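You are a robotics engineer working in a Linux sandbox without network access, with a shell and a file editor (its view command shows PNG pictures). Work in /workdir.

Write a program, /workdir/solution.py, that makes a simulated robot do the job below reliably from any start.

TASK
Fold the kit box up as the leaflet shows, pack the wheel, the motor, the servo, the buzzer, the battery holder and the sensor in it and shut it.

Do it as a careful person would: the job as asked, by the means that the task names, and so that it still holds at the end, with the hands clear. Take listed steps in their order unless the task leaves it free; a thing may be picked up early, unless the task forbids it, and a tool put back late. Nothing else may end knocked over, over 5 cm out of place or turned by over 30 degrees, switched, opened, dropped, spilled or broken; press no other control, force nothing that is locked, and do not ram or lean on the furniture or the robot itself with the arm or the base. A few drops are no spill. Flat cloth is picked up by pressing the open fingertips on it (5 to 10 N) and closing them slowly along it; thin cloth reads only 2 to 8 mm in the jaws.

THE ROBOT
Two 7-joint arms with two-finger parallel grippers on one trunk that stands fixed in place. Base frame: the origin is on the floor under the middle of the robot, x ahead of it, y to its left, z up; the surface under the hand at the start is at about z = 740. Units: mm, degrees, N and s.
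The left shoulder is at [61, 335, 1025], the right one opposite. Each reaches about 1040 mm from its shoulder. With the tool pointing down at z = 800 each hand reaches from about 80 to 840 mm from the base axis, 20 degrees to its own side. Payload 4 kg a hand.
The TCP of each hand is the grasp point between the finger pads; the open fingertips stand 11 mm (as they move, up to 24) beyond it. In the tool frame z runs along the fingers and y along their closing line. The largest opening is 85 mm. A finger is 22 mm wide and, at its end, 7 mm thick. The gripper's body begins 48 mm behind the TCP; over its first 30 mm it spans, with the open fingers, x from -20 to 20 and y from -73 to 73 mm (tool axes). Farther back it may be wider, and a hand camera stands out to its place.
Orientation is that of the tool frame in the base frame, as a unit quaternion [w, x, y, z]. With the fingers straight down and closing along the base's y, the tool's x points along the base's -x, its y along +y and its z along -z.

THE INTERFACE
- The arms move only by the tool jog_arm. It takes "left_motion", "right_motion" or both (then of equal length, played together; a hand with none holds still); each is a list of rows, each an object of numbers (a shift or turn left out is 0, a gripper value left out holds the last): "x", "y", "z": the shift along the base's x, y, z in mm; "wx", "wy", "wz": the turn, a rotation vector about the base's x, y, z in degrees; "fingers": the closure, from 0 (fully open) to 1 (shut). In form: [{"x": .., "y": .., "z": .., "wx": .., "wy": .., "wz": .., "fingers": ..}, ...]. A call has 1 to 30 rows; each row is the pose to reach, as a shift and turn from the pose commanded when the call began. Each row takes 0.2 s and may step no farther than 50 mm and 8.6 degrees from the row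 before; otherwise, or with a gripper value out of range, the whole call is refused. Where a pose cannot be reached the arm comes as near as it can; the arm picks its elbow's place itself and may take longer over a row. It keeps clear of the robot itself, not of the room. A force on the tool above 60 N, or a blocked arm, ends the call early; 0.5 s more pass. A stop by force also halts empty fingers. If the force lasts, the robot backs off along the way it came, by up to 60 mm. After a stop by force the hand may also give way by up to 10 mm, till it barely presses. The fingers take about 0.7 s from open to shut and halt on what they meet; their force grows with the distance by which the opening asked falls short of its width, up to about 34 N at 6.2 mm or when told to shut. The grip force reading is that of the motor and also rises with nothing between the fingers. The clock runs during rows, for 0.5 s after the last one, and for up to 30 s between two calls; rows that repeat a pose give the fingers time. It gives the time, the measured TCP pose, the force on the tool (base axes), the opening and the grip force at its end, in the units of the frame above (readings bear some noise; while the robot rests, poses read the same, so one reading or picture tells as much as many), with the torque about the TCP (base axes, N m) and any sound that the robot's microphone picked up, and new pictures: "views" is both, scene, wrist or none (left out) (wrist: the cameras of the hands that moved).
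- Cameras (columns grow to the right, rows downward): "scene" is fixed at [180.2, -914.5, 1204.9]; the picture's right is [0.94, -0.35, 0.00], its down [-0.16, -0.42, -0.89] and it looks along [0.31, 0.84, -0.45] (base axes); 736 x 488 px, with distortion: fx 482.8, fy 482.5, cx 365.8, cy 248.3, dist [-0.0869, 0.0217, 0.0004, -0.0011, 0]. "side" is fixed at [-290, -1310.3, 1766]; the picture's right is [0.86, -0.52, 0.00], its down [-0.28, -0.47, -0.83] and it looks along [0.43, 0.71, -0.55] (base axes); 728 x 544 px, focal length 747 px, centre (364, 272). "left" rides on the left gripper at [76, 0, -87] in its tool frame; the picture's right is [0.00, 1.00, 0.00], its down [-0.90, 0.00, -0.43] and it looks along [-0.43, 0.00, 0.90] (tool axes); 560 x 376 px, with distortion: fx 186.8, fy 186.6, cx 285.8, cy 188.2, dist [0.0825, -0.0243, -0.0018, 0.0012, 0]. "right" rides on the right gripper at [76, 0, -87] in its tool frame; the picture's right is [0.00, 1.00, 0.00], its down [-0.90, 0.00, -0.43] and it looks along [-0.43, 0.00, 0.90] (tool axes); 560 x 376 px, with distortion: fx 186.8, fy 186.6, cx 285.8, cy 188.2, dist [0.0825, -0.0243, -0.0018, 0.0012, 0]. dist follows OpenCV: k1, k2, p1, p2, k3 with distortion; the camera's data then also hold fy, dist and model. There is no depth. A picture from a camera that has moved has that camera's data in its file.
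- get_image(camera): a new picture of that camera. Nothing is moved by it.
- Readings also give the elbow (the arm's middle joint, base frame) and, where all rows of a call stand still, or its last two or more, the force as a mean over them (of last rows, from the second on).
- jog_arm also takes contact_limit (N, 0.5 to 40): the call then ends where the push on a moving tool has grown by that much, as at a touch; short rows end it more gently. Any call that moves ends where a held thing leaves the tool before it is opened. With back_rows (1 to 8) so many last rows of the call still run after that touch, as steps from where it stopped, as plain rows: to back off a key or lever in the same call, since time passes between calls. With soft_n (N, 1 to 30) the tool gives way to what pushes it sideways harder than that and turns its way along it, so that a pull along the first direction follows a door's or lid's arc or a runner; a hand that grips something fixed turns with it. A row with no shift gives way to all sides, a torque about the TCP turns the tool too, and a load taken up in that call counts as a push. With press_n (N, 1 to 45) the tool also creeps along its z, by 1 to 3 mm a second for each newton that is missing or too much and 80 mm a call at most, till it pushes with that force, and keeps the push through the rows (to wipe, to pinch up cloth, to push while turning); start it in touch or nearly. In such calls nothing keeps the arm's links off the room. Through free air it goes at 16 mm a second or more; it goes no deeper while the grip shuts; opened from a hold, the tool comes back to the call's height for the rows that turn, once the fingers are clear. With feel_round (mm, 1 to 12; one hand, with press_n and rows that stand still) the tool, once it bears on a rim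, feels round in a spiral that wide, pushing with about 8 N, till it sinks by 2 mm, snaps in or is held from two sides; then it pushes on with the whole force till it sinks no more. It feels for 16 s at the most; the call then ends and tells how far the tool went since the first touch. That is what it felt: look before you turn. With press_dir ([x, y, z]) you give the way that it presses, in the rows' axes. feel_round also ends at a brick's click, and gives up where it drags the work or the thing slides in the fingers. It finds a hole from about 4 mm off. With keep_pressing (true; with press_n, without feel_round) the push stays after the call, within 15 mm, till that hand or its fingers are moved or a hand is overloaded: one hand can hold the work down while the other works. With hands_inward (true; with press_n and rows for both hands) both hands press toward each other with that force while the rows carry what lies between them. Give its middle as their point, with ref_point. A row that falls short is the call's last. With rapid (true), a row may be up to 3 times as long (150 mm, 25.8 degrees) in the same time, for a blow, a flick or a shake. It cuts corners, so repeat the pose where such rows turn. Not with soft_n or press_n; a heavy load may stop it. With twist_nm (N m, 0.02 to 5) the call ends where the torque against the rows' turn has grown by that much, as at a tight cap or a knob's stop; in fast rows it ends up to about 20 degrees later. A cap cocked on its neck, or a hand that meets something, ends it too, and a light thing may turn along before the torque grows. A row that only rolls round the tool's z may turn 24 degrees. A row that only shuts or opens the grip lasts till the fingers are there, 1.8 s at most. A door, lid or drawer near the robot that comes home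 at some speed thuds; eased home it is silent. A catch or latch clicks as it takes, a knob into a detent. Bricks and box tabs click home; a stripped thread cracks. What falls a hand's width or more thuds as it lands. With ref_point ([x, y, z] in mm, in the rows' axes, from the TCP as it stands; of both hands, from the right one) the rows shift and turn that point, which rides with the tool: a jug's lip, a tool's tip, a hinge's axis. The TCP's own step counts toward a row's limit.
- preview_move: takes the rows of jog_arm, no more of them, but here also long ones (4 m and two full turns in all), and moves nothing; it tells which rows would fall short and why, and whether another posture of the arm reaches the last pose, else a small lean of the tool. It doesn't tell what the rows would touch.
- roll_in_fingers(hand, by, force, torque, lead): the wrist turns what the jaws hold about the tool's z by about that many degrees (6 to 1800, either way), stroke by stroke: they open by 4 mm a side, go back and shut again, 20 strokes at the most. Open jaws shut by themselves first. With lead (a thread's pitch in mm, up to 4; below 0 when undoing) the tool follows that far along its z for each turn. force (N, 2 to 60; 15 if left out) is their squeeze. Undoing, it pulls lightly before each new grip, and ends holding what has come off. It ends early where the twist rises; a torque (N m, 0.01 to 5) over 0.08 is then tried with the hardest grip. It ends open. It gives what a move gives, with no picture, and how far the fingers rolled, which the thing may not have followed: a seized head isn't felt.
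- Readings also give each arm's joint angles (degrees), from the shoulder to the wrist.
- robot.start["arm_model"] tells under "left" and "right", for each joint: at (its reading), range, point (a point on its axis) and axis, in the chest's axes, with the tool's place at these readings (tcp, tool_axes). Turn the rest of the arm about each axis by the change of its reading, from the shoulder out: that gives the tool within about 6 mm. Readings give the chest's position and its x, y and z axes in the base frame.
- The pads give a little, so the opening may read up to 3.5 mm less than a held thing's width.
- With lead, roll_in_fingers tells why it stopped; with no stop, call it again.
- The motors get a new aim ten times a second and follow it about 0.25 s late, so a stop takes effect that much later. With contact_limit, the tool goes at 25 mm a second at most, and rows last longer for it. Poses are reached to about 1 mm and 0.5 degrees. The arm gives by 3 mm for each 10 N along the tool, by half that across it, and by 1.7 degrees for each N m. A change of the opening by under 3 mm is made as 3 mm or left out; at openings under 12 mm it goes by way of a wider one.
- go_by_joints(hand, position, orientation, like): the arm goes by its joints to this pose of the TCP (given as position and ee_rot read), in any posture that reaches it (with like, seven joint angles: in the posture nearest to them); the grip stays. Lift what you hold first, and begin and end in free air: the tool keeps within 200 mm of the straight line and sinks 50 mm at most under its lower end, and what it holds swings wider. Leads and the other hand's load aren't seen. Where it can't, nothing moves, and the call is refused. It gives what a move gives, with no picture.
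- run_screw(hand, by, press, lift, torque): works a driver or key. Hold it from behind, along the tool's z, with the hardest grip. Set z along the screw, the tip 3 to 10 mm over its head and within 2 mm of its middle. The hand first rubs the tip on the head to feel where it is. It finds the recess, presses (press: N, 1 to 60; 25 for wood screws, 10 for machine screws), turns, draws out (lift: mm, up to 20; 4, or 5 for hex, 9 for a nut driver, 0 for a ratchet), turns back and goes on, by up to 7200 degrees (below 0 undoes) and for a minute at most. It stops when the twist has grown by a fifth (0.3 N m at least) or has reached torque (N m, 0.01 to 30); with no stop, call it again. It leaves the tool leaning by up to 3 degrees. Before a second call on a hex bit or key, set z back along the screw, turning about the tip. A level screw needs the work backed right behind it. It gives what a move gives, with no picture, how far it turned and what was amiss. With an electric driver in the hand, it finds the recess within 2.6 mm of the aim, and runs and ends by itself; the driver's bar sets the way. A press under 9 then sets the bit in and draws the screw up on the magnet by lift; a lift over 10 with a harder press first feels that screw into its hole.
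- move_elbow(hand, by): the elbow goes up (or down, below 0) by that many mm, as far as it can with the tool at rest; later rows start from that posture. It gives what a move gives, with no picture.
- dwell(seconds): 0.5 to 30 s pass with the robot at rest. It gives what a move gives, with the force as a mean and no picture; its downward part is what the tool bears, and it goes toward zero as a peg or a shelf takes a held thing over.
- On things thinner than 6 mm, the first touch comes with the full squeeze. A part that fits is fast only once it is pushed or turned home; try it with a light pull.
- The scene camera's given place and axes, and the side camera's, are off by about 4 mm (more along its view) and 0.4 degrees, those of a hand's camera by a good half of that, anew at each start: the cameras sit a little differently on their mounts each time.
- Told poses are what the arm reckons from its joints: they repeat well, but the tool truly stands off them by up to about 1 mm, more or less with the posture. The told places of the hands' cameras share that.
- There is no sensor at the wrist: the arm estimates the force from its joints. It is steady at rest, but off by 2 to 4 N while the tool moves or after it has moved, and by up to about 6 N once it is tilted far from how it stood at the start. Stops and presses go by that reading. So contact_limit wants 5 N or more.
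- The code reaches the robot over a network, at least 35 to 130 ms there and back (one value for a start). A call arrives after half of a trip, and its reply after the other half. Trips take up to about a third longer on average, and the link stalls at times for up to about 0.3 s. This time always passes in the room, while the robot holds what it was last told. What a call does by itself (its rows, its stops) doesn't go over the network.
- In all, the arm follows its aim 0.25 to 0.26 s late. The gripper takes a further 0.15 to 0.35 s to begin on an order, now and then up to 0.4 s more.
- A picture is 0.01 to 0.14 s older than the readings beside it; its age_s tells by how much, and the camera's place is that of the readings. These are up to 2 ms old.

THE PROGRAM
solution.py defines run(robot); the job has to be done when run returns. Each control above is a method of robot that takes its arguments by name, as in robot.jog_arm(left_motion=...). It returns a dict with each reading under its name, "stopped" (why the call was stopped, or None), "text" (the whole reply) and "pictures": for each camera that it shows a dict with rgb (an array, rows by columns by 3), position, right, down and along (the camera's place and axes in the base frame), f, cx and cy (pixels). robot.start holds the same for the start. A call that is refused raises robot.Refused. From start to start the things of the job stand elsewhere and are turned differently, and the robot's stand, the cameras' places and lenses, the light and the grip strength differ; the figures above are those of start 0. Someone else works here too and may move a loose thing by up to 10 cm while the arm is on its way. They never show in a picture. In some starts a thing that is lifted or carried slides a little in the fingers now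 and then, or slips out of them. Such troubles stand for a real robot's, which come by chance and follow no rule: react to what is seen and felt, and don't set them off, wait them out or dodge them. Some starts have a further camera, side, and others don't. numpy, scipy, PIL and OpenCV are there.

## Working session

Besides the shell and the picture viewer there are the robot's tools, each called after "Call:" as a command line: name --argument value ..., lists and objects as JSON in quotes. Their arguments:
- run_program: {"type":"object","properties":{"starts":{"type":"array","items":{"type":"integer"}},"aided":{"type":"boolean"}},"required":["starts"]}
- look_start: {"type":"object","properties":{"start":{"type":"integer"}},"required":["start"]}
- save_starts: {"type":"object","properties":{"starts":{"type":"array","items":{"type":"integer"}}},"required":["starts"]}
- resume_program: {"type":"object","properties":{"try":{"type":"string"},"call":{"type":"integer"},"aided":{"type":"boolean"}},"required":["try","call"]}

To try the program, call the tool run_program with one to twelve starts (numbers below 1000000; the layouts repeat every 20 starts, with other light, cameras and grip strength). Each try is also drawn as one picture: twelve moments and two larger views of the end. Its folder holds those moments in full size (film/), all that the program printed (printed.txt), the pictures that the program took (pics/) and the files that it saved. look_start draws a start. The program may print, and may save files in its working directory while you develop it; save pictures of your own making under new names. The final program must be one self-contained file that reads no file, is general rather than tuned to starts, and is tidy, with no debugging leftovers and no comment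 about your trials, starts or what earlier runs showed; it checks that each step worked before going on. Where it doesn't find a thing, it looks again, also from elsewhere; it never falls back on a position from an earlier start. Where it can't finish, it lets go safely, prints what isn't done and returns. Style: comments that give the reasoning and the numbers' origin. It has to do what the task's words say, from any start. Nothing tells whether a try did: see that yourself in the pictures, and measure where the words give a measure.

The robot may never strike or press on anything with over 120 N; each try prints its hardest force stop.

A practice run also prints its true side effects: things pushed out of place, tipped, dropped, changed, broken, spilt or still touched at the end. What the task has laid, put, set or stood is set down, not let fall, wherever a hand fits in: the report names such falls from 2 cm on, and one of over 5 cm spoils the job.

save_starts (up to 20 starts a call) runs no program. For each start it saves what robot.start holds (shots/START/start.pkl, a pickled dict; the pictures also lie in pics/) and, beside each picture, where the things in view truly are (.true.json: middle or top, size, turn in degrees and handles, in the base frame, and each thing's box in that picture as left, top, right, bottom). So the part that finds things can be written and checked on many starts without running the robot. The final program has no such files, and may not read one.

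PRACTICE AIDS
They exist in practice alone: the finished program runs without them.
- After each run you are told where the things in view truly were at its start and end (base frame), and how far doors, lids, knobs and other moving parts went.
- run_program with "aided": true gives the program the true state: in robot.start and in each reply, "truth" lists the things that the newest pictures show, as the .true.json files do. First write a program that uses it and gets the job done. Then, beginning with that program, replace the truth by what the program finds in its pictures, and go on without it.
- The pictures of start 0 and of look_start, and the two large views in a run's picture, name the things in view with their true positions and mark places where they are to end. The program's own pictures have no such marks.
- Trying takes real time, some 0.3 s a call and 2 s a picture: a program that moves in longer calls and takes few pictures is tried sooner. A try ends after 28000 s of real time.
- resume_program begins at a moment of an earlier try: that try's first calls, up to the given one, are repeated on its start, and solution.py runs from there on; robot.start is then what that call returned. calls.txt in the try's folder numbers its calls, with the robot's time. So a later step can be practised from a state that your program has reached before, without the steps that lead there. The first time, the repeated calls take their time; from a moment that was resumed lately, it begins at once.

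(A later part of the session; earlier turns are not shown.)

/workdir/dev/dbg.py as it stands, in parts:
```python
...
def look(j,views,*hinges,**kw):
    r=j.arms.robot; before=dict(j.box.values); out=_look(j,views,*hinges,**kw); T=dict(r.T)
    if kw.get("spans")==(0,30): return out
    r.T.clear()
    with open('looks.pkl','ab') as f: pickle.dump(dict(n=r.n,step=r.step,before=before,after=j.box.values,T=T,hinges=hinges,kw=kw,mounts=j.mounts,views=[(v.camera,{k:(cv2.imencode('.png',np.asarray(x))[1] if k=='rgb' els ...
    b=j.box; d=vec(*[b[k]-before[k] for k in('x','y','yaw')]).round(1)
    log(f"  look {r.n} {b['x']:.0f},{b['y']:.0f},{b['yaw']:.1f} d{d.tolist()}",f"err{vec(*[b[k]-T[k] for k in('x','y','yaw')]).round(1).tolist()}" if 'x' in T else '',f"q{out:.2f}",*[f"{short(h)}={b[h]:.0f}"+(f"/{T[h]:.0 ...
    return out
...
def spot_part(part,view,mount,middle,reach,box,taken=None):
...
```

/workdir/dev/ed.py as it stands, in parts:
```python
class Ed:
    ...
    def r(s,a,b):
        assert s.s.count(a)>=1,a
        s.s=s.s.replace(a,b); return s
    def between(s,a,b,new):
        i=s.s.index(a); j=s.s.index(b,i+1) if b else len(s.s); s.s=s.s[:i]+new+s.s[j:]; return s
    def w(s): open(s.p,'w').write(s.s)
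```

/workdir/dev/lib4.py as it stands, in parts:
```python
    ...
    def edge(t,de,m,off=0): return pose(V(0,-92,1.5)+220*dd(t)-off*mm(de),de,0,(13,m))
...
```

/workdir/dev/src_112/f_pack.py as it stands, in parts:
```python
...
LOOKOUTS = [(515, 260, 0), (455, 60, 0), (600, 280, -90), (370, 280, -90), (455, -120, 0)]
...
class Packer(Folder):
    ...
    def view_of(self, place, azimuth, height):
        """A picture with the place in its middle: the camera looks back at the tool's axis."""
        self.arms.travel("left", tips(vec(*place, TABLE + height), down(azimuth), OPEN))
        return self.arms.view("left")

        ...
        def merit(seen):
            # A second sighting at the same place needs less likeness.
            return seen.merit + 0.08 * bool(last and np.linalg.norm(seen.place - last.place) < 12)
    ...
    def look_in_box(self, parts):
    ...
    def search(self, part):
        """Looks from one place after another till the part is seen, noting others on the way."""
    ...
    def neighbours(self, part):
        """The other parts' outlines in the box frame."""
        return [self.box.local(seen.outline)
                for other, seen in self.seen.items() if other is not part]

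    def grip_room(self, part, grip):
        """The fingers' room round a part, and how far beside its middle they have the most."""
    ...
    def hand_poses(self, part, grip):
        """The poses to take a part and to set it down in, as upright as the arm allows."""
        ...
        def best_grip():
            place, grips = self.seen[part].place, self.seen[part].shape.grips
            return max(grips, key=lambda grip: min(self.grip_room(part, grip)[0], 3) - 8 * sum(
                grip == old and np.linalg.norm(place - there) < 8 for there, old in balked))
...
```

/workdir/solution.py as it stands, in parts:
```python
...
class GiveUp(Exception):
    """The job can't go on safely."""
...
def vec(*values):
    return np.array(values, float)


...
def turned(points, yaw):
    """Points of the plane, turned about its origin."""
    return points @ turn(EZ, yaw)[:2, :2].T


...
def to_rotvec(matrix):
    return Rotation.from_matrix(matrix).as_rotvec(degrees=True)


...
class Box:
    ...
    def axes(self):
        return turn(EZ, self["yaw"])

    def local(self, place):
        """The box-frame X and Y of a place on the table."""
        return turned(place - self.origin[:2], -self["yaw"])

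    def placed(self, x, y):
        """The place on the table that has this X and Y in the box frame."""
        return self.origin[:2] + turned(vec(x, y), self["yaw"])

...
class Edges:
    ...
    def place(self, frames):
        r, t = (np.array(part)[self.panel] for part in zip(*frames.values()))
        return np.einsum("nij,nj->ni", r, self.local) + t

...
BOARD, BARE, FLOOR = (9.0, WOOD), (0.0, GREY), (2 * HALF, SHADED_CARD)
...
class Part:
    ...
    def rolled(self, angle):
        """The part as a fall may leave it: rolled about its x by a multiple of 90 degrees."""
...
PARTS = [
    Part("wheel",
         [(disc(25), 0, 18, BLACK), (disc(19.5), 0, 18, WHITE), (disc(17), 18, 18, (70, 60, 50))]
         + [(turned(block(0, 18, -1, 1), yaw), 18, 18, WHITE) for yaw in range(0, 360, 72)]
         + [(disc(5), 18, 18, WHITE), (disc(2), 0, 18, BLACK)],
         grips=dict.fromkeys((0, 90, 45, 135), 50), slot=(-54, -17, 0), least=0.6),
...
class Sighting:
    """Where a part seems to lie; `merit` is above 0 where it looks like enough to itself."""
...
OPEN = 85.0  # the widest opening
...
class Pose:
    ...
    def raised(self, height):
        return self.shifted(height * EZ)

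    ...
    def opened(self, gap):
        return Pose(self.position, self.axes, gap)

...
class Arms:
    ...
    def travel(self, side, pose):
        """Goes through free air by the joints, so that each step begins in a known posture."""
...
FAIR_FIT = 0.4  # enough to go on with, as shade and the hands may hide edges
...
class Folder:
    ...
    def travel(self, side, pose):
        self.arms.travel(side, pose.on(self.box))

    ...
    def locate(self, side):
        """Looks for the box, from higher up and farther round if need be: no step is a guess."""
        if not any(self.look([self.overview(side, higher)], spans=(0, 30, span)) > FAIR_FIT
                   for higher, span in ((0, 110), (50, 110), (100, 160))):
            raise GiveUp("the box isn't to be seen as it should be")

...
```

```bash
cd /workdir && rm -rf dev/src_114 && cp -r src dev/src_114 && python - <<'E'
import sys; sys.path.insert(0,'dev')
from ed import Ed
e=Ed('d_parts')
e.r('''def match_part(part, view, mount, middle, reach, cell, yaws, ground, taken=(), count=1):
    """The best matches within `reach` of a place, in the view rectified at the part's top."""''',
'''def match_part(part, view, mount, middle, reach, cell, yaws, ground, possible, count=1):
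    """The best matches within `reach` of a place, in the view rectified at the part's top.

    If given, `possible` tells for an array of places where the part can be at all.
    """''')
e.r('''    for place in taken:
        within &= np.hypot(x - place[0], y - place[1]) > 22  # the least that two parts lie apart
''','''    if possible:
        within &= possible(np.stack([x, y], -1))
''')
e.r('def spot_part(part, view, mount, middle, reach, box, taken=()):','def spot_part(part, view, mount, middle, reach, box, possible=None):')
e.r('cell, yaws, ground, taken, count)]','cell, yaws, ground, possible, count)]')
e.r('seen.ground, taken)[0]','seen.ground, possible)[0]')
e.w()
e=Ed('f_pack')
e.r('''        self.handled = set()  # the parts that the fingers have gone down for
        self.vacant = []  # places where a closer look has shown no part after all
''','''        self.handled = {}  # where the fingers have first gone down for each part
        self.vacant = []  # places where a closer look has shown no part after all
        self.balked = []  # places and grips that have failed, so that another grip is tried there
''')
e.between('    def spot(self, part, view, middle, reach):','        def merit(seen):','''    def spot_tumbled(self, part, view, middle, reach):
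        """The best match for a part that has rolled over as it fell.

        Its plain sides are like bits of other parts, and like patches of light beyond the table's
        edge.  So it is sought only along the way it was carried, and no nearer to the room's wall.
        """
        start = self.handled[part]
        way = self.box.placed(0, 0) - start
        taken = [seen.place for seen in self.seen.values()] + self.vacant

        def possible(places):
            nearest = start + np.clip((places - start) @ way / (way @ way), 0, 1)[..., None] * way
            # 130 mm take in the box's corners; two parts lie 22 mm apart at the least.
            return np.all([np.linalg.norm(places - nearest, axis=-1) < 130,
                           places[..., 1] < start[1] + 30,
                           *(np.linalg.norm(places - place, axis=-1) > 22 for place in taken)], 0)
        return max((spot_part(part.rolled(angle), view, self.mounts["left"], middle, reach,
                              self.box, possible) for angle in (90, 180, 270)),
                   key=lambda seen: seen.merit)

    def spot(self, part, view, middle, reach):
        """Notes where a part lies, or forgets its place if it isn't to be seen."""
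        last = self.seen.pop(part, None)
        found = [spot_part(part, view, self.mounts["left"], middle, reach, self.box)]
        if last and part in self.handled and found[0].merit < 0.15:
            found.append(self.spot_tumbled(part, view, last.place, 20))

''')
e.between('    def search(self, part):','    def neighbours(self, part):','''    def search(self, part):
        """Looks from one place after another till the part is seen, noting others on the way."""
        views = []
        for x, y, azimuth in LOOKOUTS:
            if part not in self.seen:
                views.append((self.view_of(vec(x, y), azimuth, 220), vec(x, y), 280))
                for other in [other for other in PARTS if other not in self.seen]:
                    self.spot(other, *views[-1])
        if part in self.felt:
            self.seen.setdefault(part, self.felt[part])
        if part in self.handled and part not in self.seen:
            views.append((self.view_of_box(), self.box.placed(0, 0), 100))
            seen = max((self.spot_tumbled(part, *view) for view in views),
                       key=lambda seen: seen.merit)
            if seen.merit > 0:
                self.seen[part] = seen
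        if part not in self.seen:
            raise GiveUp(f"the {part.name} isn't to be seen")

''')
e.r('''    def look_in_box(self, parts):
        old, view = self.box, self.view_of(self.box.placed(0, -35), 90, 150)
        if self.look([view]) < FAIR_FIT:
            self.locate("left")
            view = self.view_of(self.box.placed(0, -35), 90, 150)
''','''    def look_in_box(self, parts):
        old, view = self.box, self.view_of_box()
        if self.look([view]) < FAIR_FIT:
            self.locate("left")
            view = self.view_of_box()
''')
e.r('''        return self.arms.view("left")

    def spot_tumbled''','''        return self.arms.view("left")

    def view_of_box(self):
        return self.view_of(self.box.placed(0, -35), 90, 150)

    def spot_tumbled''')
e.between('    def pick_up(self, part, balked):','        # It may have been moved meanwhile','''    def best_grip(self, part):
        """The grip with room for the fingers, and preferably one that hasn't failed there."""
        seen = self.seen[part]
        failed = [grip for place, grip in self.balked if np.linalg.norm(seen.place - place) < 8]
        return max(seen.shape.grips,
                   key=lambda grip: min(self.grip_room(part, grip)[0], 3) - 8 * failed.count(grip))

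    def pick_up(self, part):
        """Returns the pose to set the part down in, or None if it isn't in the fingers."""
        arms, before, grip = self.arms, self.seen[part], self.best_grip(part)
        take, _ = self.hand_poses(part, grip)
        # Near the box the fingertips have to pass over its 57 mm walls.
        near_box = (abs(self.box.local(before.place)) < 170).all()
        above = 75 if near_box else 55
        try:
            arms.travel("left", take.opened(OPEN).raised(above))
        except Mishap:
            # Something is in the way: the next try looks anew, and comes with the hand turned.
            self.balked.append((self.seen.pop(part).place, grip))
            raise
''')
e.r('        grip = best_grip()\n','        grip = self.best_grip(part)\n')
e.r('        self.handled.add(part)\n','        self.handled.setdefault(part, self.seen[part].place)\n')
e.r('        balked.append((self.seen[part].place, grip))','        self.balked.append((self.seen[part].place, grip))')
e.r('''        balked = []
''','')
e.r('self.pick_up(part, balked)','self.pick_up(part)')
e.r('''        arms, put, start = self.arms, put.opened(0), self.arms.aim["left"]
''','''        arms, put, start = self.arms, put.opened(0), self.arms.aim["left"]
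        seen = self.seen.pop(part)
        self.felt.pop(part, None)
''')
e.r('''            yaw = self.seen[part].yaw + to_rotvec(put.axes @ start.axes.T)[2]
            self.felt[part] = Sighting(self.seen[part].shape, 1, put.position[:2], yaw, FLOOR)
''','''            yaw = seen.yaw + to_rotvec(put.axes @ start.axes.T)[2]
            self.seen[part] = self.felt[part] = Sighting(seen.shape, 1, put.position[:2], yaw, FLOOR)
''')
e.r('''                self.felt.pop(part, None)
                if not self.put_in''','''                if not self.put_in''')
e.w()
E
./mk src/[a-z]_*.py; awk 'length>100' solution.py; python -m pyflakes solution.py; sed -n '/def spot(self/,/def look_in_box/p' src/f_pack.py; grep -n "spot\|handled\|taken\|pick_up\|rolled" dev/dbg.py | cut -c1-260
```

```text
            self.seen[part] = self.felt[part] = Sighting(seen.shape, 1, put.position[:2], yaw, FLOOR)
    def spot(self, part, view, middle, reach):
        """Notes where a part lies, or forgets its place if it isn't to be seen."""
        last = self.seen.pop(part, None)
        found = [spot_part(part, view, self.mounts["left"], middle, reach, self.box)]
        if last and part in self.handled and found[0].merit < 0.15:
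            found.append(self.spot_tumbled(part, view, last.place, 20))

        def merit(seen):
            # A second sighting at the same place needs less likeness.
            return seen.merit + 0.08 * bool(last and np.linalg.norm(seen.place - last.place) < 12)
        if max(map(merit, found)) > 0:
            self.seen[part] = max(found, key=merit)

    def look_in_box(self, parts):
24:            known=('hardest press','taken','stops so far','left_','right_','chest','truth','text','pictures','stopped','left joints allow','right joints allow')
40:def state(j): return {k:v for k,v in vars(j).items() if k not in('arms','box','seen','felt','handled')}|dict(clicks=j.arms.clicks,box=j.box and j.box.values,aim={h:vars(p) for h,p in j.arms.aim.items()},holding=dict(j.arms.holding),kin={h:vars(k) for h,k in
45:    j.box=Box(0,0,0).changed(d.pop('box')); j.seen={}; j.felt={}; j.handled=set(); j.vacant=[]; vars(j).update(d); return j
56:_spot=spot_part
57:def spot_part(part,view,mount,middle,reach,box,taken=None):
58:    r=SPY; s=_spot(part,view,mount,middle,reach,box,taken or ()); t=r.things.get(part.name)
59:    if taken is not None:
60:        log(f"    rolled h{part.height:.0f} {s.merit+part.least:.2f} {s.place.round().tolist()} g{s.ground[0]:.0f}",'FOUND' if s.merit>0 else ''); return s
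python3.13: No module named pyflakes
```

```bash
cd /workdir && ls && wc -l src/* && cat src/f_pack.py
```

```text
__pycache__
dev
lg
mk
mkd
pics
runs
shots
sm
solution.py
src
src_057
src_082
start0
v
   66 src/a_base.py
  133 src/b_box.py
  255 src/c_see.py
  175 src/d_parts.py
  248 src/e_arm.py
  716 src/f_fold.py
  309 src/f_pack.py
   79 src/g_run.py
 1981 total
# ---------------------------------------------------------------------------- packing

# The folded walls, seen from above.
WALLS = [block(-98, -95, -90, 93), block(95, 98, -90, 93), block(-98, 98, 84, 93),
         block(-98, 98, -93, -87)]
# Places in front of the left arm to look for parts from, each with the camera's azimuth.
LOOKOUTS = [(515, 260, 0), (455, 60, 0), (600, 280, -90), (370, 280, -90), (455, -120, 0)]
WAYS = disc(1, step=5).T
# A part may slide down by the 17 mm that the pads cover, and yet has to clear others of 23 mm.
CARRY = 40.0
# To clear the walls, 54 mm above the floor, also with a long part that has swung end down.
LIFT_OVER = 80.0


def clearance(shapes, places, obstacles):
    """How far convex shapes, set at each place, keep from convex obstacles; below 0 they meet."""
    room, reach = np.full(places.shape[:-1], np.inf), places @ WAYS
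    for shape in shapes:
        for obstacle in obstacles:
            gaps = (obstacle @ WAYS).min(0) - (shape @ WAYS).max(0) - reach
            room = np.minimum(room, gaps.max(-1))
    return room


def finger_room(gap, yaw, places, others):
    """A finger is 13 mm thick at the parts' height, and 31 mm at the walls' top."""
    def prints(thickness):
        return [turned(block(-PAD, PAD, s * gap / 2, s * (gap / 2 + thickness)), yaw)
                for s in (-1, 1)]
    return np.minimum(clearance(prints(13), places, others), clearance(prints(31), places, WALLS))


class Packer(Folder):
    """Packs the parts with the left hand, on whose side they lie."""

    def __init__(self, robot):
        super().__init__(robot)
        self.seen = {}  # each part's newest sighting
        self.handled = {}  # where the fingers have first gone down for each part
        self.vacant = []  # places where a closer look has shown no part after all
        self.balked = []  # places and grips that have failed, so that another grip is tried there
        self.felt = {}  # where the hand has felt parts come to rest on the box's floor

    def view_of(self, place, azimuth, height):
        """A picture with the place in its middle: the camera looks back at the tool's axis."""
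        self.arms.travel("left", tips(vec(*place, TABLE + height), down(azimuth), OPEN))
        return self.arms.view("left")

    def view_of_box(self):
        return self.view_of(self.box.placed(0, -35), 90, 150)

    def spot_tumbled(self, part, view, middle, reach):
        """The best match for a part that has rolled over as it fell.

        Its plain sides are like bits of other parts, and like patches of light beyond the table's
        edge.  So it is sought only along the way it was carried, and no nearer to the room's wall.
        """
        start = self.handled[part]
        way = self.box.placed(0, 0) - start
        taken = [seen.place for seen in self.seen.values()] + self.vacant

        def possible(places):
            nearest = start + np.clip((places - start) @ way / (way @ way), 0, 1)[..., None] * way
            # 130 mm take in the box's corners; two parts lie 22 mm apart at the least.
            return np.all([np.linalg.norm(places - nearest, axis=-1) < 130,
                           places[..., 1] < start[1] + 30,
                           *(np.linalg.norm(places - place, axis=-1) > 22 for place in taken)], 0)
        return max((spot_part(part.rolled(angle), view, self.mounts["left"], middle, reach,
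                              self.box, possible) for angle in (90, 180, 270)),
                   key=lambda seen: seen.merit)

    def spot(self, part, view, middle, reach):
        """Notes where a part lies, or forgets its place if it isn't to be seen."""
        last = self.seen.pop(part, None)
        found = [spot_part(part, view, self.mounts["left"], middle, reach, self.box)]
        if last and part in self.handled and found[0].merit < 0.15:
            found.append(self.spot_tumbled(part, view, last.place, 20))

        def merit(seen):
            # A second sighting at the same place needs less likeness.
            return seen.merit + 0.08 * bool(last and np.linalg.norm(seen.place - last.place) < 12)
        if max(map(merit, found)) > 0:
            self.seen[part] = max(found, key=merit)

    def look_in_box(self, parts):
        old, view = self.box, self.view_of_box()
        if self.look([view]) < FAIR_FIT:
            self.locate("left")
            view = self.view_of_box()
        self.follow_box(old)
        for part in parts:
            self.spot(part, view, self.box.placed(0, 0), 100)

    def follow_box(self, old):
        """If the box has moved by more than two views may differ, its load has gone with it."""
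        spin = self.box["yaw"] - old["yaw"]
        if np.linalg.norm(self.box.origin - old.origin) > 6 or abs(spin) > 3:
            for sightings in (self.seen, self.felt):
                for part, seen in sightings.items():
                    if seen.ground is FLOOR:
                        place = self.box.placed(*old.local(seen.place))
                        sightings[part] = Sighting(seen.shape, 1, place, seen.yaw + spin, FLOOR)

    def search(self, part):
        """Looks from one place after another till the part is seen, noting others on the way."""
        views = []
        for x, y, azimuth in LOOKOUTS:
            if part not in self.seen:
                views.append((self.view_of(vec(x, y), azimuth, 220), vec(x, y), 280))
                for other in [other for other in PARTS if other not in self.seen]:
                    self.spot(other, *views[-1])
        if part in self.felt:
            self.seen.setdefault(part, self.felt[part])
        if part in self.handled and part not in self.seen:
            views.append((self.view_of_box(), self.box.placed(0, 0), 100))
            seen = max((self.spot_tumbled(part, *view) for view in views),
                       key=lambda seen: seen.merit)
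            if seen.merit > 0:
                self.seen[part] = seen
        if part not in self.seen:
            raise GiveUp(f"the {part.name} isn't to be seen")

    def neighbours(self, part):
        """The other parts' outlines in the box frame."""
        return [self.box.local(seen.outline)
                for other, seen in self.seen.items() if other is not part]

    def grip_room(self, part, grip):
        """The fingers' room round a part, and how far beside its middle they have the most."""
        # With 6 mm to one side, three quarters of each pad still bear.
        seen, offsets = self.seen[part], vec(0, -3, 3, -6, 6)
        yaw = seen.yaw + grip - self.box["yaw"]
        places = self.box.local(seen.place) + np.outer(offsets, (cos(yaw), sin(yaw)))
        room = finger_room(seen.shape.grips[grip] + 16, yaw, places, self.neighbours(part))
        best = (np.minimum(room, 5) - 0.3 * abs(offsets)).argmax()
        return room[best], offsets[best]

    def free_place(self, part, grip):
        """The place nearest a part's slot with room for it and the fingers, and the hand's turn."""
        places, others = np.mgrid[-70:71, -64:61].reshape(2, -1).T, self.neighbours(part)
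        shape = self.seen[part].shape
        later = [vec(*other.slot[:2]) + turned(other.outline, other.slot[2])
                 for other in PARTS[PARTS.index(part) + 1:]]
        choices = []
        for yaw in (0, 90):
            # Which way round the part comes to lie depends on the wrist's range.
            body = [turned(shape.outline, yaw - grip + flip) for flip in (0, 180)]
            # The lid's wings and flap need 9 mm along the walls.
            room = np.min([finger_room(shape.grips[grip] + 8, yaw, places, others),
                           clearance(body, places, others), clearance(body, places, WALLS) - 9], 0)
            # A part is seen and set down to about 2 mm; less room than that costs dear.
            cost = (np.linalg.norm(places - part.slot[:2], axis=1) + 10 * np.maximum(2 - room, 0)
                    + 3 * np.maximum(2 - clearance(body, places, later), 0))
            choices.append((cost.min(), *places[cost.argmin()], yaw))
        return min(choices)[1:]

    def hand_poses(self, part, grip):
        """The poses to take a part and to set it down in, as upright as the arm allows."""
        seen, width = self.seen[part], self.seen[part].shape.grips[grip]
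        x, y, yaw = self.free_place(part, grip)
        goal, (_, offset) = self.box.placed(x, y), self.grip_room(part, grip)

        def pose(place, ground, azimuth, aside, lean, roll):
            # The fingertips stay 2.5 mm off the ground, however the tool leans.
            z = TABLE + ground[0] + 2.5 + PAD * abs(sin(lean)) + width / 2 * abs(sin(roll))
            axes = down(azimuth) @ turn(EY, lean) @ turn(EX, roll)
            return tips(vec(*place, z), axes, width, aside)

        def rating(pair):
            (a, room_a), (b, room_b) = map(self.arms.kinematics["left"].posture, pair)
            # The wrist can't pass its end, so the turn on the way has to be the short one.
            wrist = abs(a[6] - b[6])
            return min(room_a, room_b, 15) - 0.02 * wrist - 100 * (wrist > 150)

        def preference(pair):
            # The room's wall may stand as near as y = 480: the camera is best kept away from it.
            camera = pair[0].position + 76 * pair[0].axes[:, 0]
            return rating(pair) - 0.3 * max(camera[1] - 420, 0)
        for lean, roll in ((0, 0), (8, 0), (-8, 0), (0, 6), (0, -6),
                           (16, 0), (-16, 0), (0, 12), (0, -12)):
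            best = max(((pose(seen.place, seen.ground, seen.yaw + grip + first, aside, lean, roll),
                         pose(goal, FLOOR, self.box["yaw"] + yaw + second, aside, lean, 0))
                        for first, aside in ((0, -offset), (180, offset)) for second in (0, 180)),
                       key=preference)
            if rating(best) > 0:
                return best
        raise GiveUp(f"the {part.name} is out of reach")

    def best_grip(self, part):
        """The grip with room for the fingers, and preferably one that hasn't failed there."""
        seen = self.seen[part]
        failed = [grip for place, grip in self.balked if np.linalg.norm(seen.place - place) < 8]
        return max(seen.shape.grips,
                   key=lambda grip: min(self.grip_room(part, grip)[0], 3) - 8 * failed.count(grip))

    def pick_up(self, part):
        """Returns the pose to set the part down in, or None if it isn't in the fingers."""
        arms, before, grip = self.arms, self.seen[part], self.best_grip(part)
        take, _ = self.hand_poses(part, grip)
        # Near the box the fingertips have to pass over its 57 mm walls.
        near_box = (abs(self.box.local(before.place)) < 170).all()
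        above = 75 if near_box else 55
        try:
            arms.travel("left", take.opened(OPEN).raised(above))
        except Mishap:
            # Something is in the way: the next try looks anew, and comes with the hand turned.
            self.balked.append((self.seen.pop(part).place, grip))
            raise
        # It may have been moved meanwhile, and from here it is seen much better.
        self.spot(part, arms.view("left"), before.place, 120)
        if near_box:
            # From here a wall may hide it; then the grip has to tell.
            self.seen.setdefault(part, before)
        if part not in self.seen or np.linalg.norm(self.seen[part].place - before.place) > 20:
            print(f"The {part.name} isn't where it was seen.")
            self.vacant.append(before.place)
            return None
        grip = self.best_grip(part)
        take, put = self.hand_poses(part, grip)
        play = np.clip(16 + 2 * self.grip_room(part, grip)[0], 8, 20)
        wide = take.opened(min(take.gap + play, OPEN))
        self.handled.setdefault(part, self.seen[part].place)
        arms.travel("left", wide.raised(above - 15))
        short = arms.feel_down("left", wide, 8)
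        # The board's edge may stop a finger up to 9 mm short; anything higher is a part or a wall.
        if short < 10:
            take = take.raised(short + 5 if short > 2 else 0).opened(0)
            arms.move({"left": [take]})
            if arms.holds_part("left"):
                arms.move({"left": [take.raised(CARRY)]}, step=12)
            if arms.holds_part("left"):
                return put
        print(f"The grip on the {part.name} has failed.")
        arms.move({"left": [wide.raised(above)]})
        self.balked.append((self.seen[part].place, grip))
        if self.seen[part] is before:
            self.vacant.append(self.seen.pop(part).place)
        return None

    def put_in(self, part, put):
        """Carries a part low up to the box, lifts it over the wall and sets it down.

        Returns whether it has stayed in the fingers all the way.
        """
        arms, put, start = self.arms, put.opened(0), self.arms.aim["left"]
        seen = self.seen.pop(part)
        self.felt.pop(part, None)
        here = self.box.local(start.position[:2])
        # At 155 mm from the box's middle, the hand may turn without touching the walls.
        before = start if abs(here).max() < 155 else Pose(
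            vec(*self.box.placed(*here * 155 / abs(here).max()), start.position[2]), put.axes, 0)
        over = put.raised(LIFT_OVER)
        for pose in (before, before.raised(over.position[2] - before.position[2]), over):
            arms.move({"left": [pose]}, step=30)
            if not arms.holds_part("left"):
                return False
        short = arms.feel_down("left", put.raised(-4), 6)
        if not arms.holds_part("left"):
            return False
        if short > 30:
            # That is a wall: the box has moved, or this grip is too wide.  The part goes on the
            # bare table between box and board, where it can be taken by any grip.
            outside = put.shifted(vec(*self.box.placed(0, 190) - put.position[:2], 0))
            arms.move({"left": [over, outside.raised(LIFT_OVER)]}, step=30)
            arms.feel_down("left", outside.raised(-7), 6)
        else:
            yaw = seen.yaw + to_rotvec(put.axes @ start.axes.T)[2]
            self.seen[part] = self.felt[part] = Sighting(seen.shape, 1, put.position[:2], yaw, FLOOR)
        free = arms.aim["left"].opened(arms.gap("left") + 9)
        arms.move({"left": [free]})
        arms.move({"left": [free.raised(20), free.raised(80)]}, step=20)
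        return True

    def lies_packed(self, part):
        """In the box, and 6 mm or more from its walls."""
        seen = self.seen.get(part)
        return bool(seen and seen.ground is FLOOR
                    and clearance([self.box.local(seen.outline)], np.zeros(2), WALLS) > 6)

    def fell_in(self, part):
        """A part that fell into the box is to be set down properly, if the fingers reach it."""
        # They need only open by half of the 8 mm a side that `grip_room` allows for.
        return part not in self.felt and any(self.grip_room(part, grip)[0] > -4
                                             for grip in self.seen[part].shape.grips)

    def pack(self, part):
        """A part that is moved or slips out on the way is sought and taken again."""
        if self.arms.holding:
            # The folding is over: both hands make way.
            self.travel("right", behind_lid(240))
            self.release()
        for attempt in range(6):
            self.search(part)
            if self.lies_packed(part) and not (attempt < 4 and self.fell_in(part)):
                return
            put = self.pick_up(part)
            if put:
                if not self.put_in(part, put):
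                    print(f"The {part.name} has slipped out of the fingers.")
                self.arms.lift("left", 60)
                self.look_in_box([part])

    def pack_strays(self):
        """Takes stock of the box, and fetches back what has left it."""
        self.look_in_box(PARTS)
        for part in PARTS:
            self.pack(part)
```

```bash
cd /workdir && cat dev/dbg.py && cat dev/inject.py && cat mk mkd sm && cat dev/replay.py
```

```text
import pickle, base64, time, traceback
LOG=None
def log(*a):
    global LOG
    if LOG is None: LOG=open('log.txt','w',buffering=1)
    LOG.write(' '.join(map(str,a))+'\n')
SH={'left side':('side',1),'right side':('side',-1),'left front ear':('ear',1,1),'right front ear':('ear',-1,1),'left back ear':('ear',1,-1),'right back ear':('ear',-1,-1),'front wall':'front','wall top':'top','inner wall':'inner','back wall':'back','lid':'lid','left lid wing':('wing',1),'right lid wing':('wing',-1),'lid flap':'flap'}
def short(k): return k if isinstance(k,str) else k[0]+''.join('+' if x>0 else '-' for x in k[1:])
class Spy:
    def __init__(s,robot,n=0): s.r=robot; s.start=robot.start; s.Refused=robot.Refused; s.n=n; s.T={}; s.things={}; s.peak=0; s.elbow=0; s.t=0; s.verbose=0
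    def __getattr__(s,name):
        def call(**k):
            try: r=getattr(s.r,name)(**k)
            except s.r.Refused as e: s.n+=1; log('  REFUSED',s.n,name,str(e)[:200]); raise
            s.n+=1; s.t=r.get('t',s.t)
            t=r.get('truth') or []
            if isinstance(t,dict): t=t.get('things',t)
            for x in t:
                s.things[x['name']]=x
                if x['name']=='kit box': s.T.update(x=x['centre'][0],y=x['centre'][1],yaw=wrap(x['yaw']-180))
                elif x['name'][8:] in SH: s.T[SH[x['name'][8:]]]=x['now']
            known=('hardest press','taken','stops so far','left_','right_','chest','truth','text','pictures','stopped','left joints allow','right joints allow')
            for key,v in r.items():
                if key!='t' and not key.startswith(known): log('  NOTE',s.n,key[:50],':',str(v)[:130])
            if r.get('stopped'): log('  STOP',s.n,r['stopped'][:110])
            if name!='get_image':
                F={h:np.linalg.norm(r[h+'_ft_force']) for h in HANDS if h not in s.job.arms.holding}
                s.peak=max([s.peak,*F.values()]); s.elbow=max(s.elbow,r['left_elbow'][1])
                if s.verbose:
                    old=s.__dict__.get('vT',{}); s.verbose=0
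                    for c in CAMS:
                        try: p=s.get_image(camera=c)['pictures'][c]; cv2.imwrite(f'v{s.n}_{c}.png',np.asarray(p['rgb'])[...,::-1])
                        except s.r.Refused: pass
                    s.verbose=1; s.vT={**old,**s.T}
                    log('   ',s.n,name[:3],f"e{r['left_elbow'][1]:.0f}",*[f"{h[0]}{np.round(r[h+'_ft_force']).astype(int).tolist()}g{r[h+'_finger_gap']:.0f}".replace(', ',',') for h in HANDS],*[f"{short(h)}={v:.0f}" for h,v in s.vT.items() if abs(v-old.get(h,999))>1])
            return r
        return call
def state(j): return {k:v for k,v in vars(j).items() if k not in('arms','box','seen','felt','handled')}|dict(clicks=j.arms.clicks,box=j.box and j.box.values,aim={h:vars(p) for h,p in j.arms.aim.items()},holding=dict(j.arms.holding),kin={h:vars(k) for h,k in j.arms.kinematics.items()})
def restore(robot,blob):
    d=pickle.loads(base64.b64decode(blob)); j=Job.__new__(Job); a=j.arms=Arms.__new__(Arms)
    a.robot,a.reading,a.clicks=robot,robot.start,d.pop('clicks',2); a.aim={h:Pose(**p) for h,p in d.pop('aim').items()}; a.holding=d.pop('holding'); a.kinematics={}
    for h,k in d.pop('kin').items(): a.kinematics[h]=Kinematics.__new__(Kinematics); vars(a.kinematics[h]).update(k)
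    j.box=Box(0,0,0).changed(d.pop('box')); j.seen={}; j.felt={}; j.handled=set(); j.vacant=[]; vars(j).update(d); return j
_look=Job.look
def look(j,views,*hinges,**kw):
    r=j.arms.robot; before=dict(j.box.values); out=_look(j,views,*hinges,**kw); T=dict(r.T)
    if kw.get("spans")==(0,30): return out
    r.T.clear()
    with open('looks.pkl','ab') as f: pickle.dump(dict(n=r.n,step=r.step,before=before,after=j.box.values,T=T,hinges=hinges,kw=kw,mounts=j.mounts,views=[(v.camera,{k:(cv2.imencode('.png',np.asarray(x))[1] if k=='rgb' else x) for k,x in v.picture.items()}) for v in views]),f)
    b=j.box; d=vec(*[b[k]-before[k] for k in('x','y','yaw')]).round(1)
    log(f"  look {r.n} {b['x']:.0f},{b['y']:.0f},{b['yaw']:.1f} d{d.tolist()}",f"err{vec(*[b[k]-T[k] for k in('x','y','yaw')]).round(1).tolist()}" if 'x' in T else '',f"q{out:.2f}",*[f"{short(h)}={b[h]:.0f}"+(f"/{T[h]:.0f}" if h in T else '') for h in hinges],*[f"({short(h)} {T[h]:.0f})" for h in HINGES if h in T and h not in hinges and abs(T[h]-b[h])>3])
    return out
Job.look=look
_spot=spot_part
def spot_part(part,view,mount,middle,reach,box,taken=None):
    r=SPY; s=_spot(part,view,mount,middle,reach,box,taken or ()); t=r.things.get(part.name)
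    if taken is not None:
        log(f"    rolled h{part.height:.0f} {s.merit+part.least:.2f} {s.place.round().tolist()} g{s.ground[0]:.0f}",'FOUND' if s.merit>0 else ''); return s
    with open('parts.pkl','ab') as f: pickle.dump(dict(n=r.n,name=part.name,middle=middle,reach=reach,box=box.values,things=dict(r.things),mount=mount,pic={k:(cv2.imencode('.png',np.asarray(x))[1] if k=='rgb' else x) for k,x in view.picture.items()}),f)
    e=''
    if t and s.merit>0: e=f"err{((s.place-t['centre'][:2])@turn(EZ,t['yaw'])[:2,:2]).round(1).tolist()},{wrap(s.yaw-t['yaw'],72 if part.name=='wheel' else 180):.0f} z{t['foot_top_z'][0]-TABLE:.0f} tilt{t['tilt']}"
    if s.merit>0 and s.ground==FLOOR: e+=f" in box {box.local(s.place).round().tolist()}"
    log(f"  see {r.n} {part.name[:3]} r{reach}",f"{s.merit:.2f} {s.place.round().tolist()} g{s.ground[0]:.0f}" if s.merit>0 else f"NONE {s.merit:.2f} {t and (t['centre'],t['tilt'])}",e)
    return s
_holds=Arms.holds_part
def holds(a,side):
    g=a.gap(side)
    if abs(g-a.__dict__.get('_g',0))>.5: log(f"  gap {a.robot.n} {g}")
    a._g=g; return _holds(a,side)
Arms.holds_part=holds
_feel=Arms.feel_down
def feel_down(a,side,pose,limit):
    h=_feel(a,side,pose,limit)
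    if not(-1.5<h<(1.5 if limit==8 else 5)): log(f"  short {a.robot.n} {h:.1f} limit {limit}")
    return h
Arms.feel_down=feel_down
_of=outline_found
def outline_found(box,view,mount,panels):
    q=_of(box,view,mount,panels); log(f"  outline {SPY.n} {panels} {q:.2f}",{k:round(SPY.T.get(k,-1)) for k in('back','lid','flap')})
    with open('shut.pkl','ab') as f: pickle.dump((box.values,mount,view.picture),f)
    return q
def print(*a): log('  PRINT',*a)
NAMES='find aim room far near ear+- ear-- ear++ ear-+ frontup crease roll back shift wing+ wing- flap pack-bat pack-whe pack-ser pack-mot pack-buz pack-sen all shut'.split()
def steps(j):
    def checked(check):
        def f():
            ok=check()
            if not ok: log('  CHECK FAILED',j.arms.robot.n)
            return ok
        return f
    S=list(j.steps()); assert len(S)==len(NAMES)
    return [(n,partial(j.do,n,a,checked(c))) for n,(_,a,c) in zip(NAMES,S)]
CAMS=('scene','side'); FROM=None; RESUME=None; UNTIL=None; VERBOSE=()
def run(robot):
    global SPY; SPY=spy=Spy(robot,RESUME[1] if RESUME else 0); j=restore(spy,RESUME[2]) if RESUME else Job(spy); spy.job=j; S={}; t0=time.time()
    todo=steps(j)
    if RESUME: todo=todo[[n for n,_ in todo].index(FROM or RESUME[0]):]
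    try:
        for name,f in todo:
            S[name]=(spy.n,base64.b64encode(pickle.dumps(state(j))).decode()); pickle.dump(S,open('states.pkl','wb'))
            if name==UNTIL: break
            spy.step=name; spy.peak=0; spy.elbow=0; spy.verbose=name in VERBOSE; n0=spy.n; log(f'# {name} call {n0} t={spy.t:.0f} real {time.time()-t0:.0f}'); out=f()
            if spy.elbow>340: log('  elbow',spy.elbow)
            if spy.peak>25: log('  peak',round(spy.peak))
        log('# finished',spy.n,spy.t,round(time.time()-t0))
    except GiveUp as e: log('FAIL',e); j.free_hands()
    except Exception: log('FAIL',traceback.format_exc()[-600:])
_fe=Job.feel_edge
def feel_edge(j,side,rake,edge):
    b=j.box; _fe(j,side,rake,edge); log(f"  touch {SPY.n} {(j.box.origin-b.origin)@(b.axes@rake.out):.1f} F{np.linalg.norm(j.arms.force(side)[:2]):.0f}")
Job.feel_edge=feel_edge

# practice only: let each part fall once at a random moment of its carry
import random
_put=Job.put_in; _jog=Arms.jog; DROP={'at':None,'done':set()}
def put_in(j,part,put):
    if part.name not in DROP['done']:
        DROP['done'].add(part.name); u=random.random()
        if u<TUMBLE:
            a=j.arms; p=a.aim['left']; up=Pose(vec(*j.box.placed(random.uniform(-60,60),230),TABLE+110),p.axes,0); a.move({'left':[p.raised(50),up]})
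            q=Pose(up.position,turn(EY,-48)@down(90),0); a.travel('left',Pose(up.position,down(90),0)); up=a.aim['left']; g=a.gap('left')+25
            log('  TUMBLE',a.robot.n); a.move({'left':[q]}); a.move({'left':[q.opened(min(g,85))]*5}); a.move({'left':[up.opened(0)]}); return False
        if u<TUMBLE+FALL: DROP['at']=random.choice([0,1,2,2,2,2])
    try: return _put(j,part,put)
    finally: DROP['at']=None
def jog(a,batch,options):
    if DROP['at'] is None: return _jog(a,batch,options)
    DROP['at']-=1
    if DROP['at']>=0: return _jog(a,batch,options)
    DROP['at']=None; rows=batch['left']; i=random.randrange(max(len(rows)*(1 if options else 2)//2,1)); g=a.gap('left')+7
    Y=np.array([SPY.job.box.local(r.position[:2])[1] for r in rows])
    if Y.min()<90 and Y.max()>120 and random.random()<.6:
        y=random.uniform(92,112); k=(y-Y[0])/(Y[-1]-Y[0]); rows=[Pose(rows[0].position+k*(rows[-1].position-rows[0].position),rows[0].axes,0)]+list(rows[1:]); a.move({'left':[rows[0]]}) if DROP.update(at=None) is None else 0; i=0
        log('  DROP wall',a.robot.n,round(y)); _jog(a,{'left':[rows[0].opened(g)]*5},{}); return _jog(a,{'left':[rows[0].opened(0)]*5},{})
    log('  DROP',a.robot.n,SPY.job.box.local(rows[i].position[:2]).round().tolist(),'z',round(rows[i].position[2]-24-TABLE))
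    _jog(a,{'left':rows[:i]+[rows[i].opened(g)]*4},{}) ; _jog(a,{'left':[rows[i].opened(g)]*2},{})
    if options: return _jog(a,{'left':[rows[i].raised(10)]*5},{})
    return _jog(a,{'left':(rows[i:]+[rows[-1]]*4)[:30]},{})
Job.put_in=put_in; Arms.jog=jog
TUMBLE=.1; FALL=.5
#!/bin/bash
cd /workdir; cat "$@" > solution.py; python3 -m py_compile solution.py
#!/bin/bash
# mkd [until] [verbose steps] [run_dir step]
cd /workdir; cat src/[a-z]_*.py dev/dbg.py > solution.py
echo "UNTIL='$1'; VERBOSE='$2'.split(',')" >> solution.py
if [ -n "$3" ]; then python3 - "$3" "$4" >> solution.py <<'P'
import pickle,sys
n,b=pickle.load(open(f'runs/{sys.argv[1]}/states.pkl','rb'))[sys.argv[2]]
print(f"RESUME=({sys.argv[2]!r},{n},{b!r})"); print('resume at call',n,file=sys.stderr)
P
fi
python3 -m py_compile solution.py
#!/usr/bin/env python3
# brief of the logs: only what is unusual
import sys,glob,re
n=sys.argv[1] if len(sys.argv)>1 else sorted(glob.glob('/workdir/runs/*'))[-1].split('/')[-1][:3]
for d in sorted(glob.glob(f'/workdir/runs/{n}*')):
    print('===',d.split('/')[-1]); step=''; last=None; oor=0
    for l in open(d+'/log.txt'):
        l=l.rstrip(); show=True
        if l.startswith('#'):
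            step=l.split()[1]; show='finished' in l
        elif l.startswith('  look'):
            m=re.search(r'd\[(.*?)\]',l); dd=list(map(float,m.group(1).split(','))); m=re.search(r'err\[(.*?)\]',l); e=list(map(float,m.group(1).split(','))) if m else [0]*3
            q=float(re.search(r'q([\d.]+)',l).group(1)); pairs=[(int(a),int(b)) for a,b in re.findall(r'=(-?\d+)/(-?\d+)',l)]; un=re.findall(r'\((\S+) (-?\d+)\)',l)
            usual=dict(top=(88,96),inner=(83,92),flap=(-12,64),lid=(20,34),back=(10,48),front=(20,91)); odd=[k for k,v in un if not(k.startswith('ear') and (-32<=int(v)<=0 or 82<=int(v)<=91) or k in usual and usual[k][0]<=int(v)<=usual[k][1] or k.startswith('wing') and 85<=int(v)<=95)]
            show=max(abs(e[0]),abs(e[1]))>3.5 or abs(e[2])>1.3 or q<.55 or any(abs(a-b)>9 and not(b>150 or b in range(55,60)) for a,b in pairs) or odd or (max(map(abs,dd[:2]))>6 and step not in('room','far','near'))
            l=re.sub(r' \((\S+) (-?\d+)\)',lambda m:m.group(0) if m.group(1) in odd else '',l)
        elif 'hardest press' in l: show=False
        elif l.startswith('  outline'): show=float(re.search(r'\] ([\d.]+)',l).group(1))<.9
        elif l.startswith('  see'):
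            m=re.search(r'r\d+ ([\d.]+) .*err\[(.*?)\]',l); show=not m or float(m.group(1))<.08 or max(abs(float(x)) for x in m.group(2).split(','))>5; l=re.sub(r"NONE \{.*'centre': (\[.*?\]).*'tilt': (\d+).*",r'NONE \1 tilt \2',l)
        elif l.startswith('  gap'): show=abs(float(l.split()[2])-dict(bat=34,mot=22,buz=30,sen=22,whe=50,ser=42).get(step[5:],0))>1.5
        elif 'STOP' in l: show=not('held thing' in l and not step.startswith('pack') or 'as much as was asked' in l and re.search(r'row 1[6-9]',l))
        elif 'out of reach' in l:
            oor+=1; show=last!=step; last=step; l=re.sub(r'out of reach.*?\(row \d+:','OOR',l).replace(' (1 is at the shoulder)','')
        elif 'click, click' in l or 'clicks 2' in l or re.search(r'pinched 9\.[0-5]',l) or re.match(r'0\.[7-9]\d+ ',l): show=False
        if show: print(f'[{step}]',l.strip()[:170])
import sys,json,glob; sys.path.insert(0,'/workdir')
import numpy as np
from PIL import Image
import importlib.util
def load(path='/workdir/solution.py'):
    sp=importlib.util.spec_from_file_location('sol',path); m=importlib.util.module_from_spec(sp); sp.loader.exec_module(m); return m
def view(S,f):
    d=json.load(open(f[:-4]+'.json')); d['rgb']=np.array(Image.open(f).convert('RGB')); return S.View('left',d)
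```

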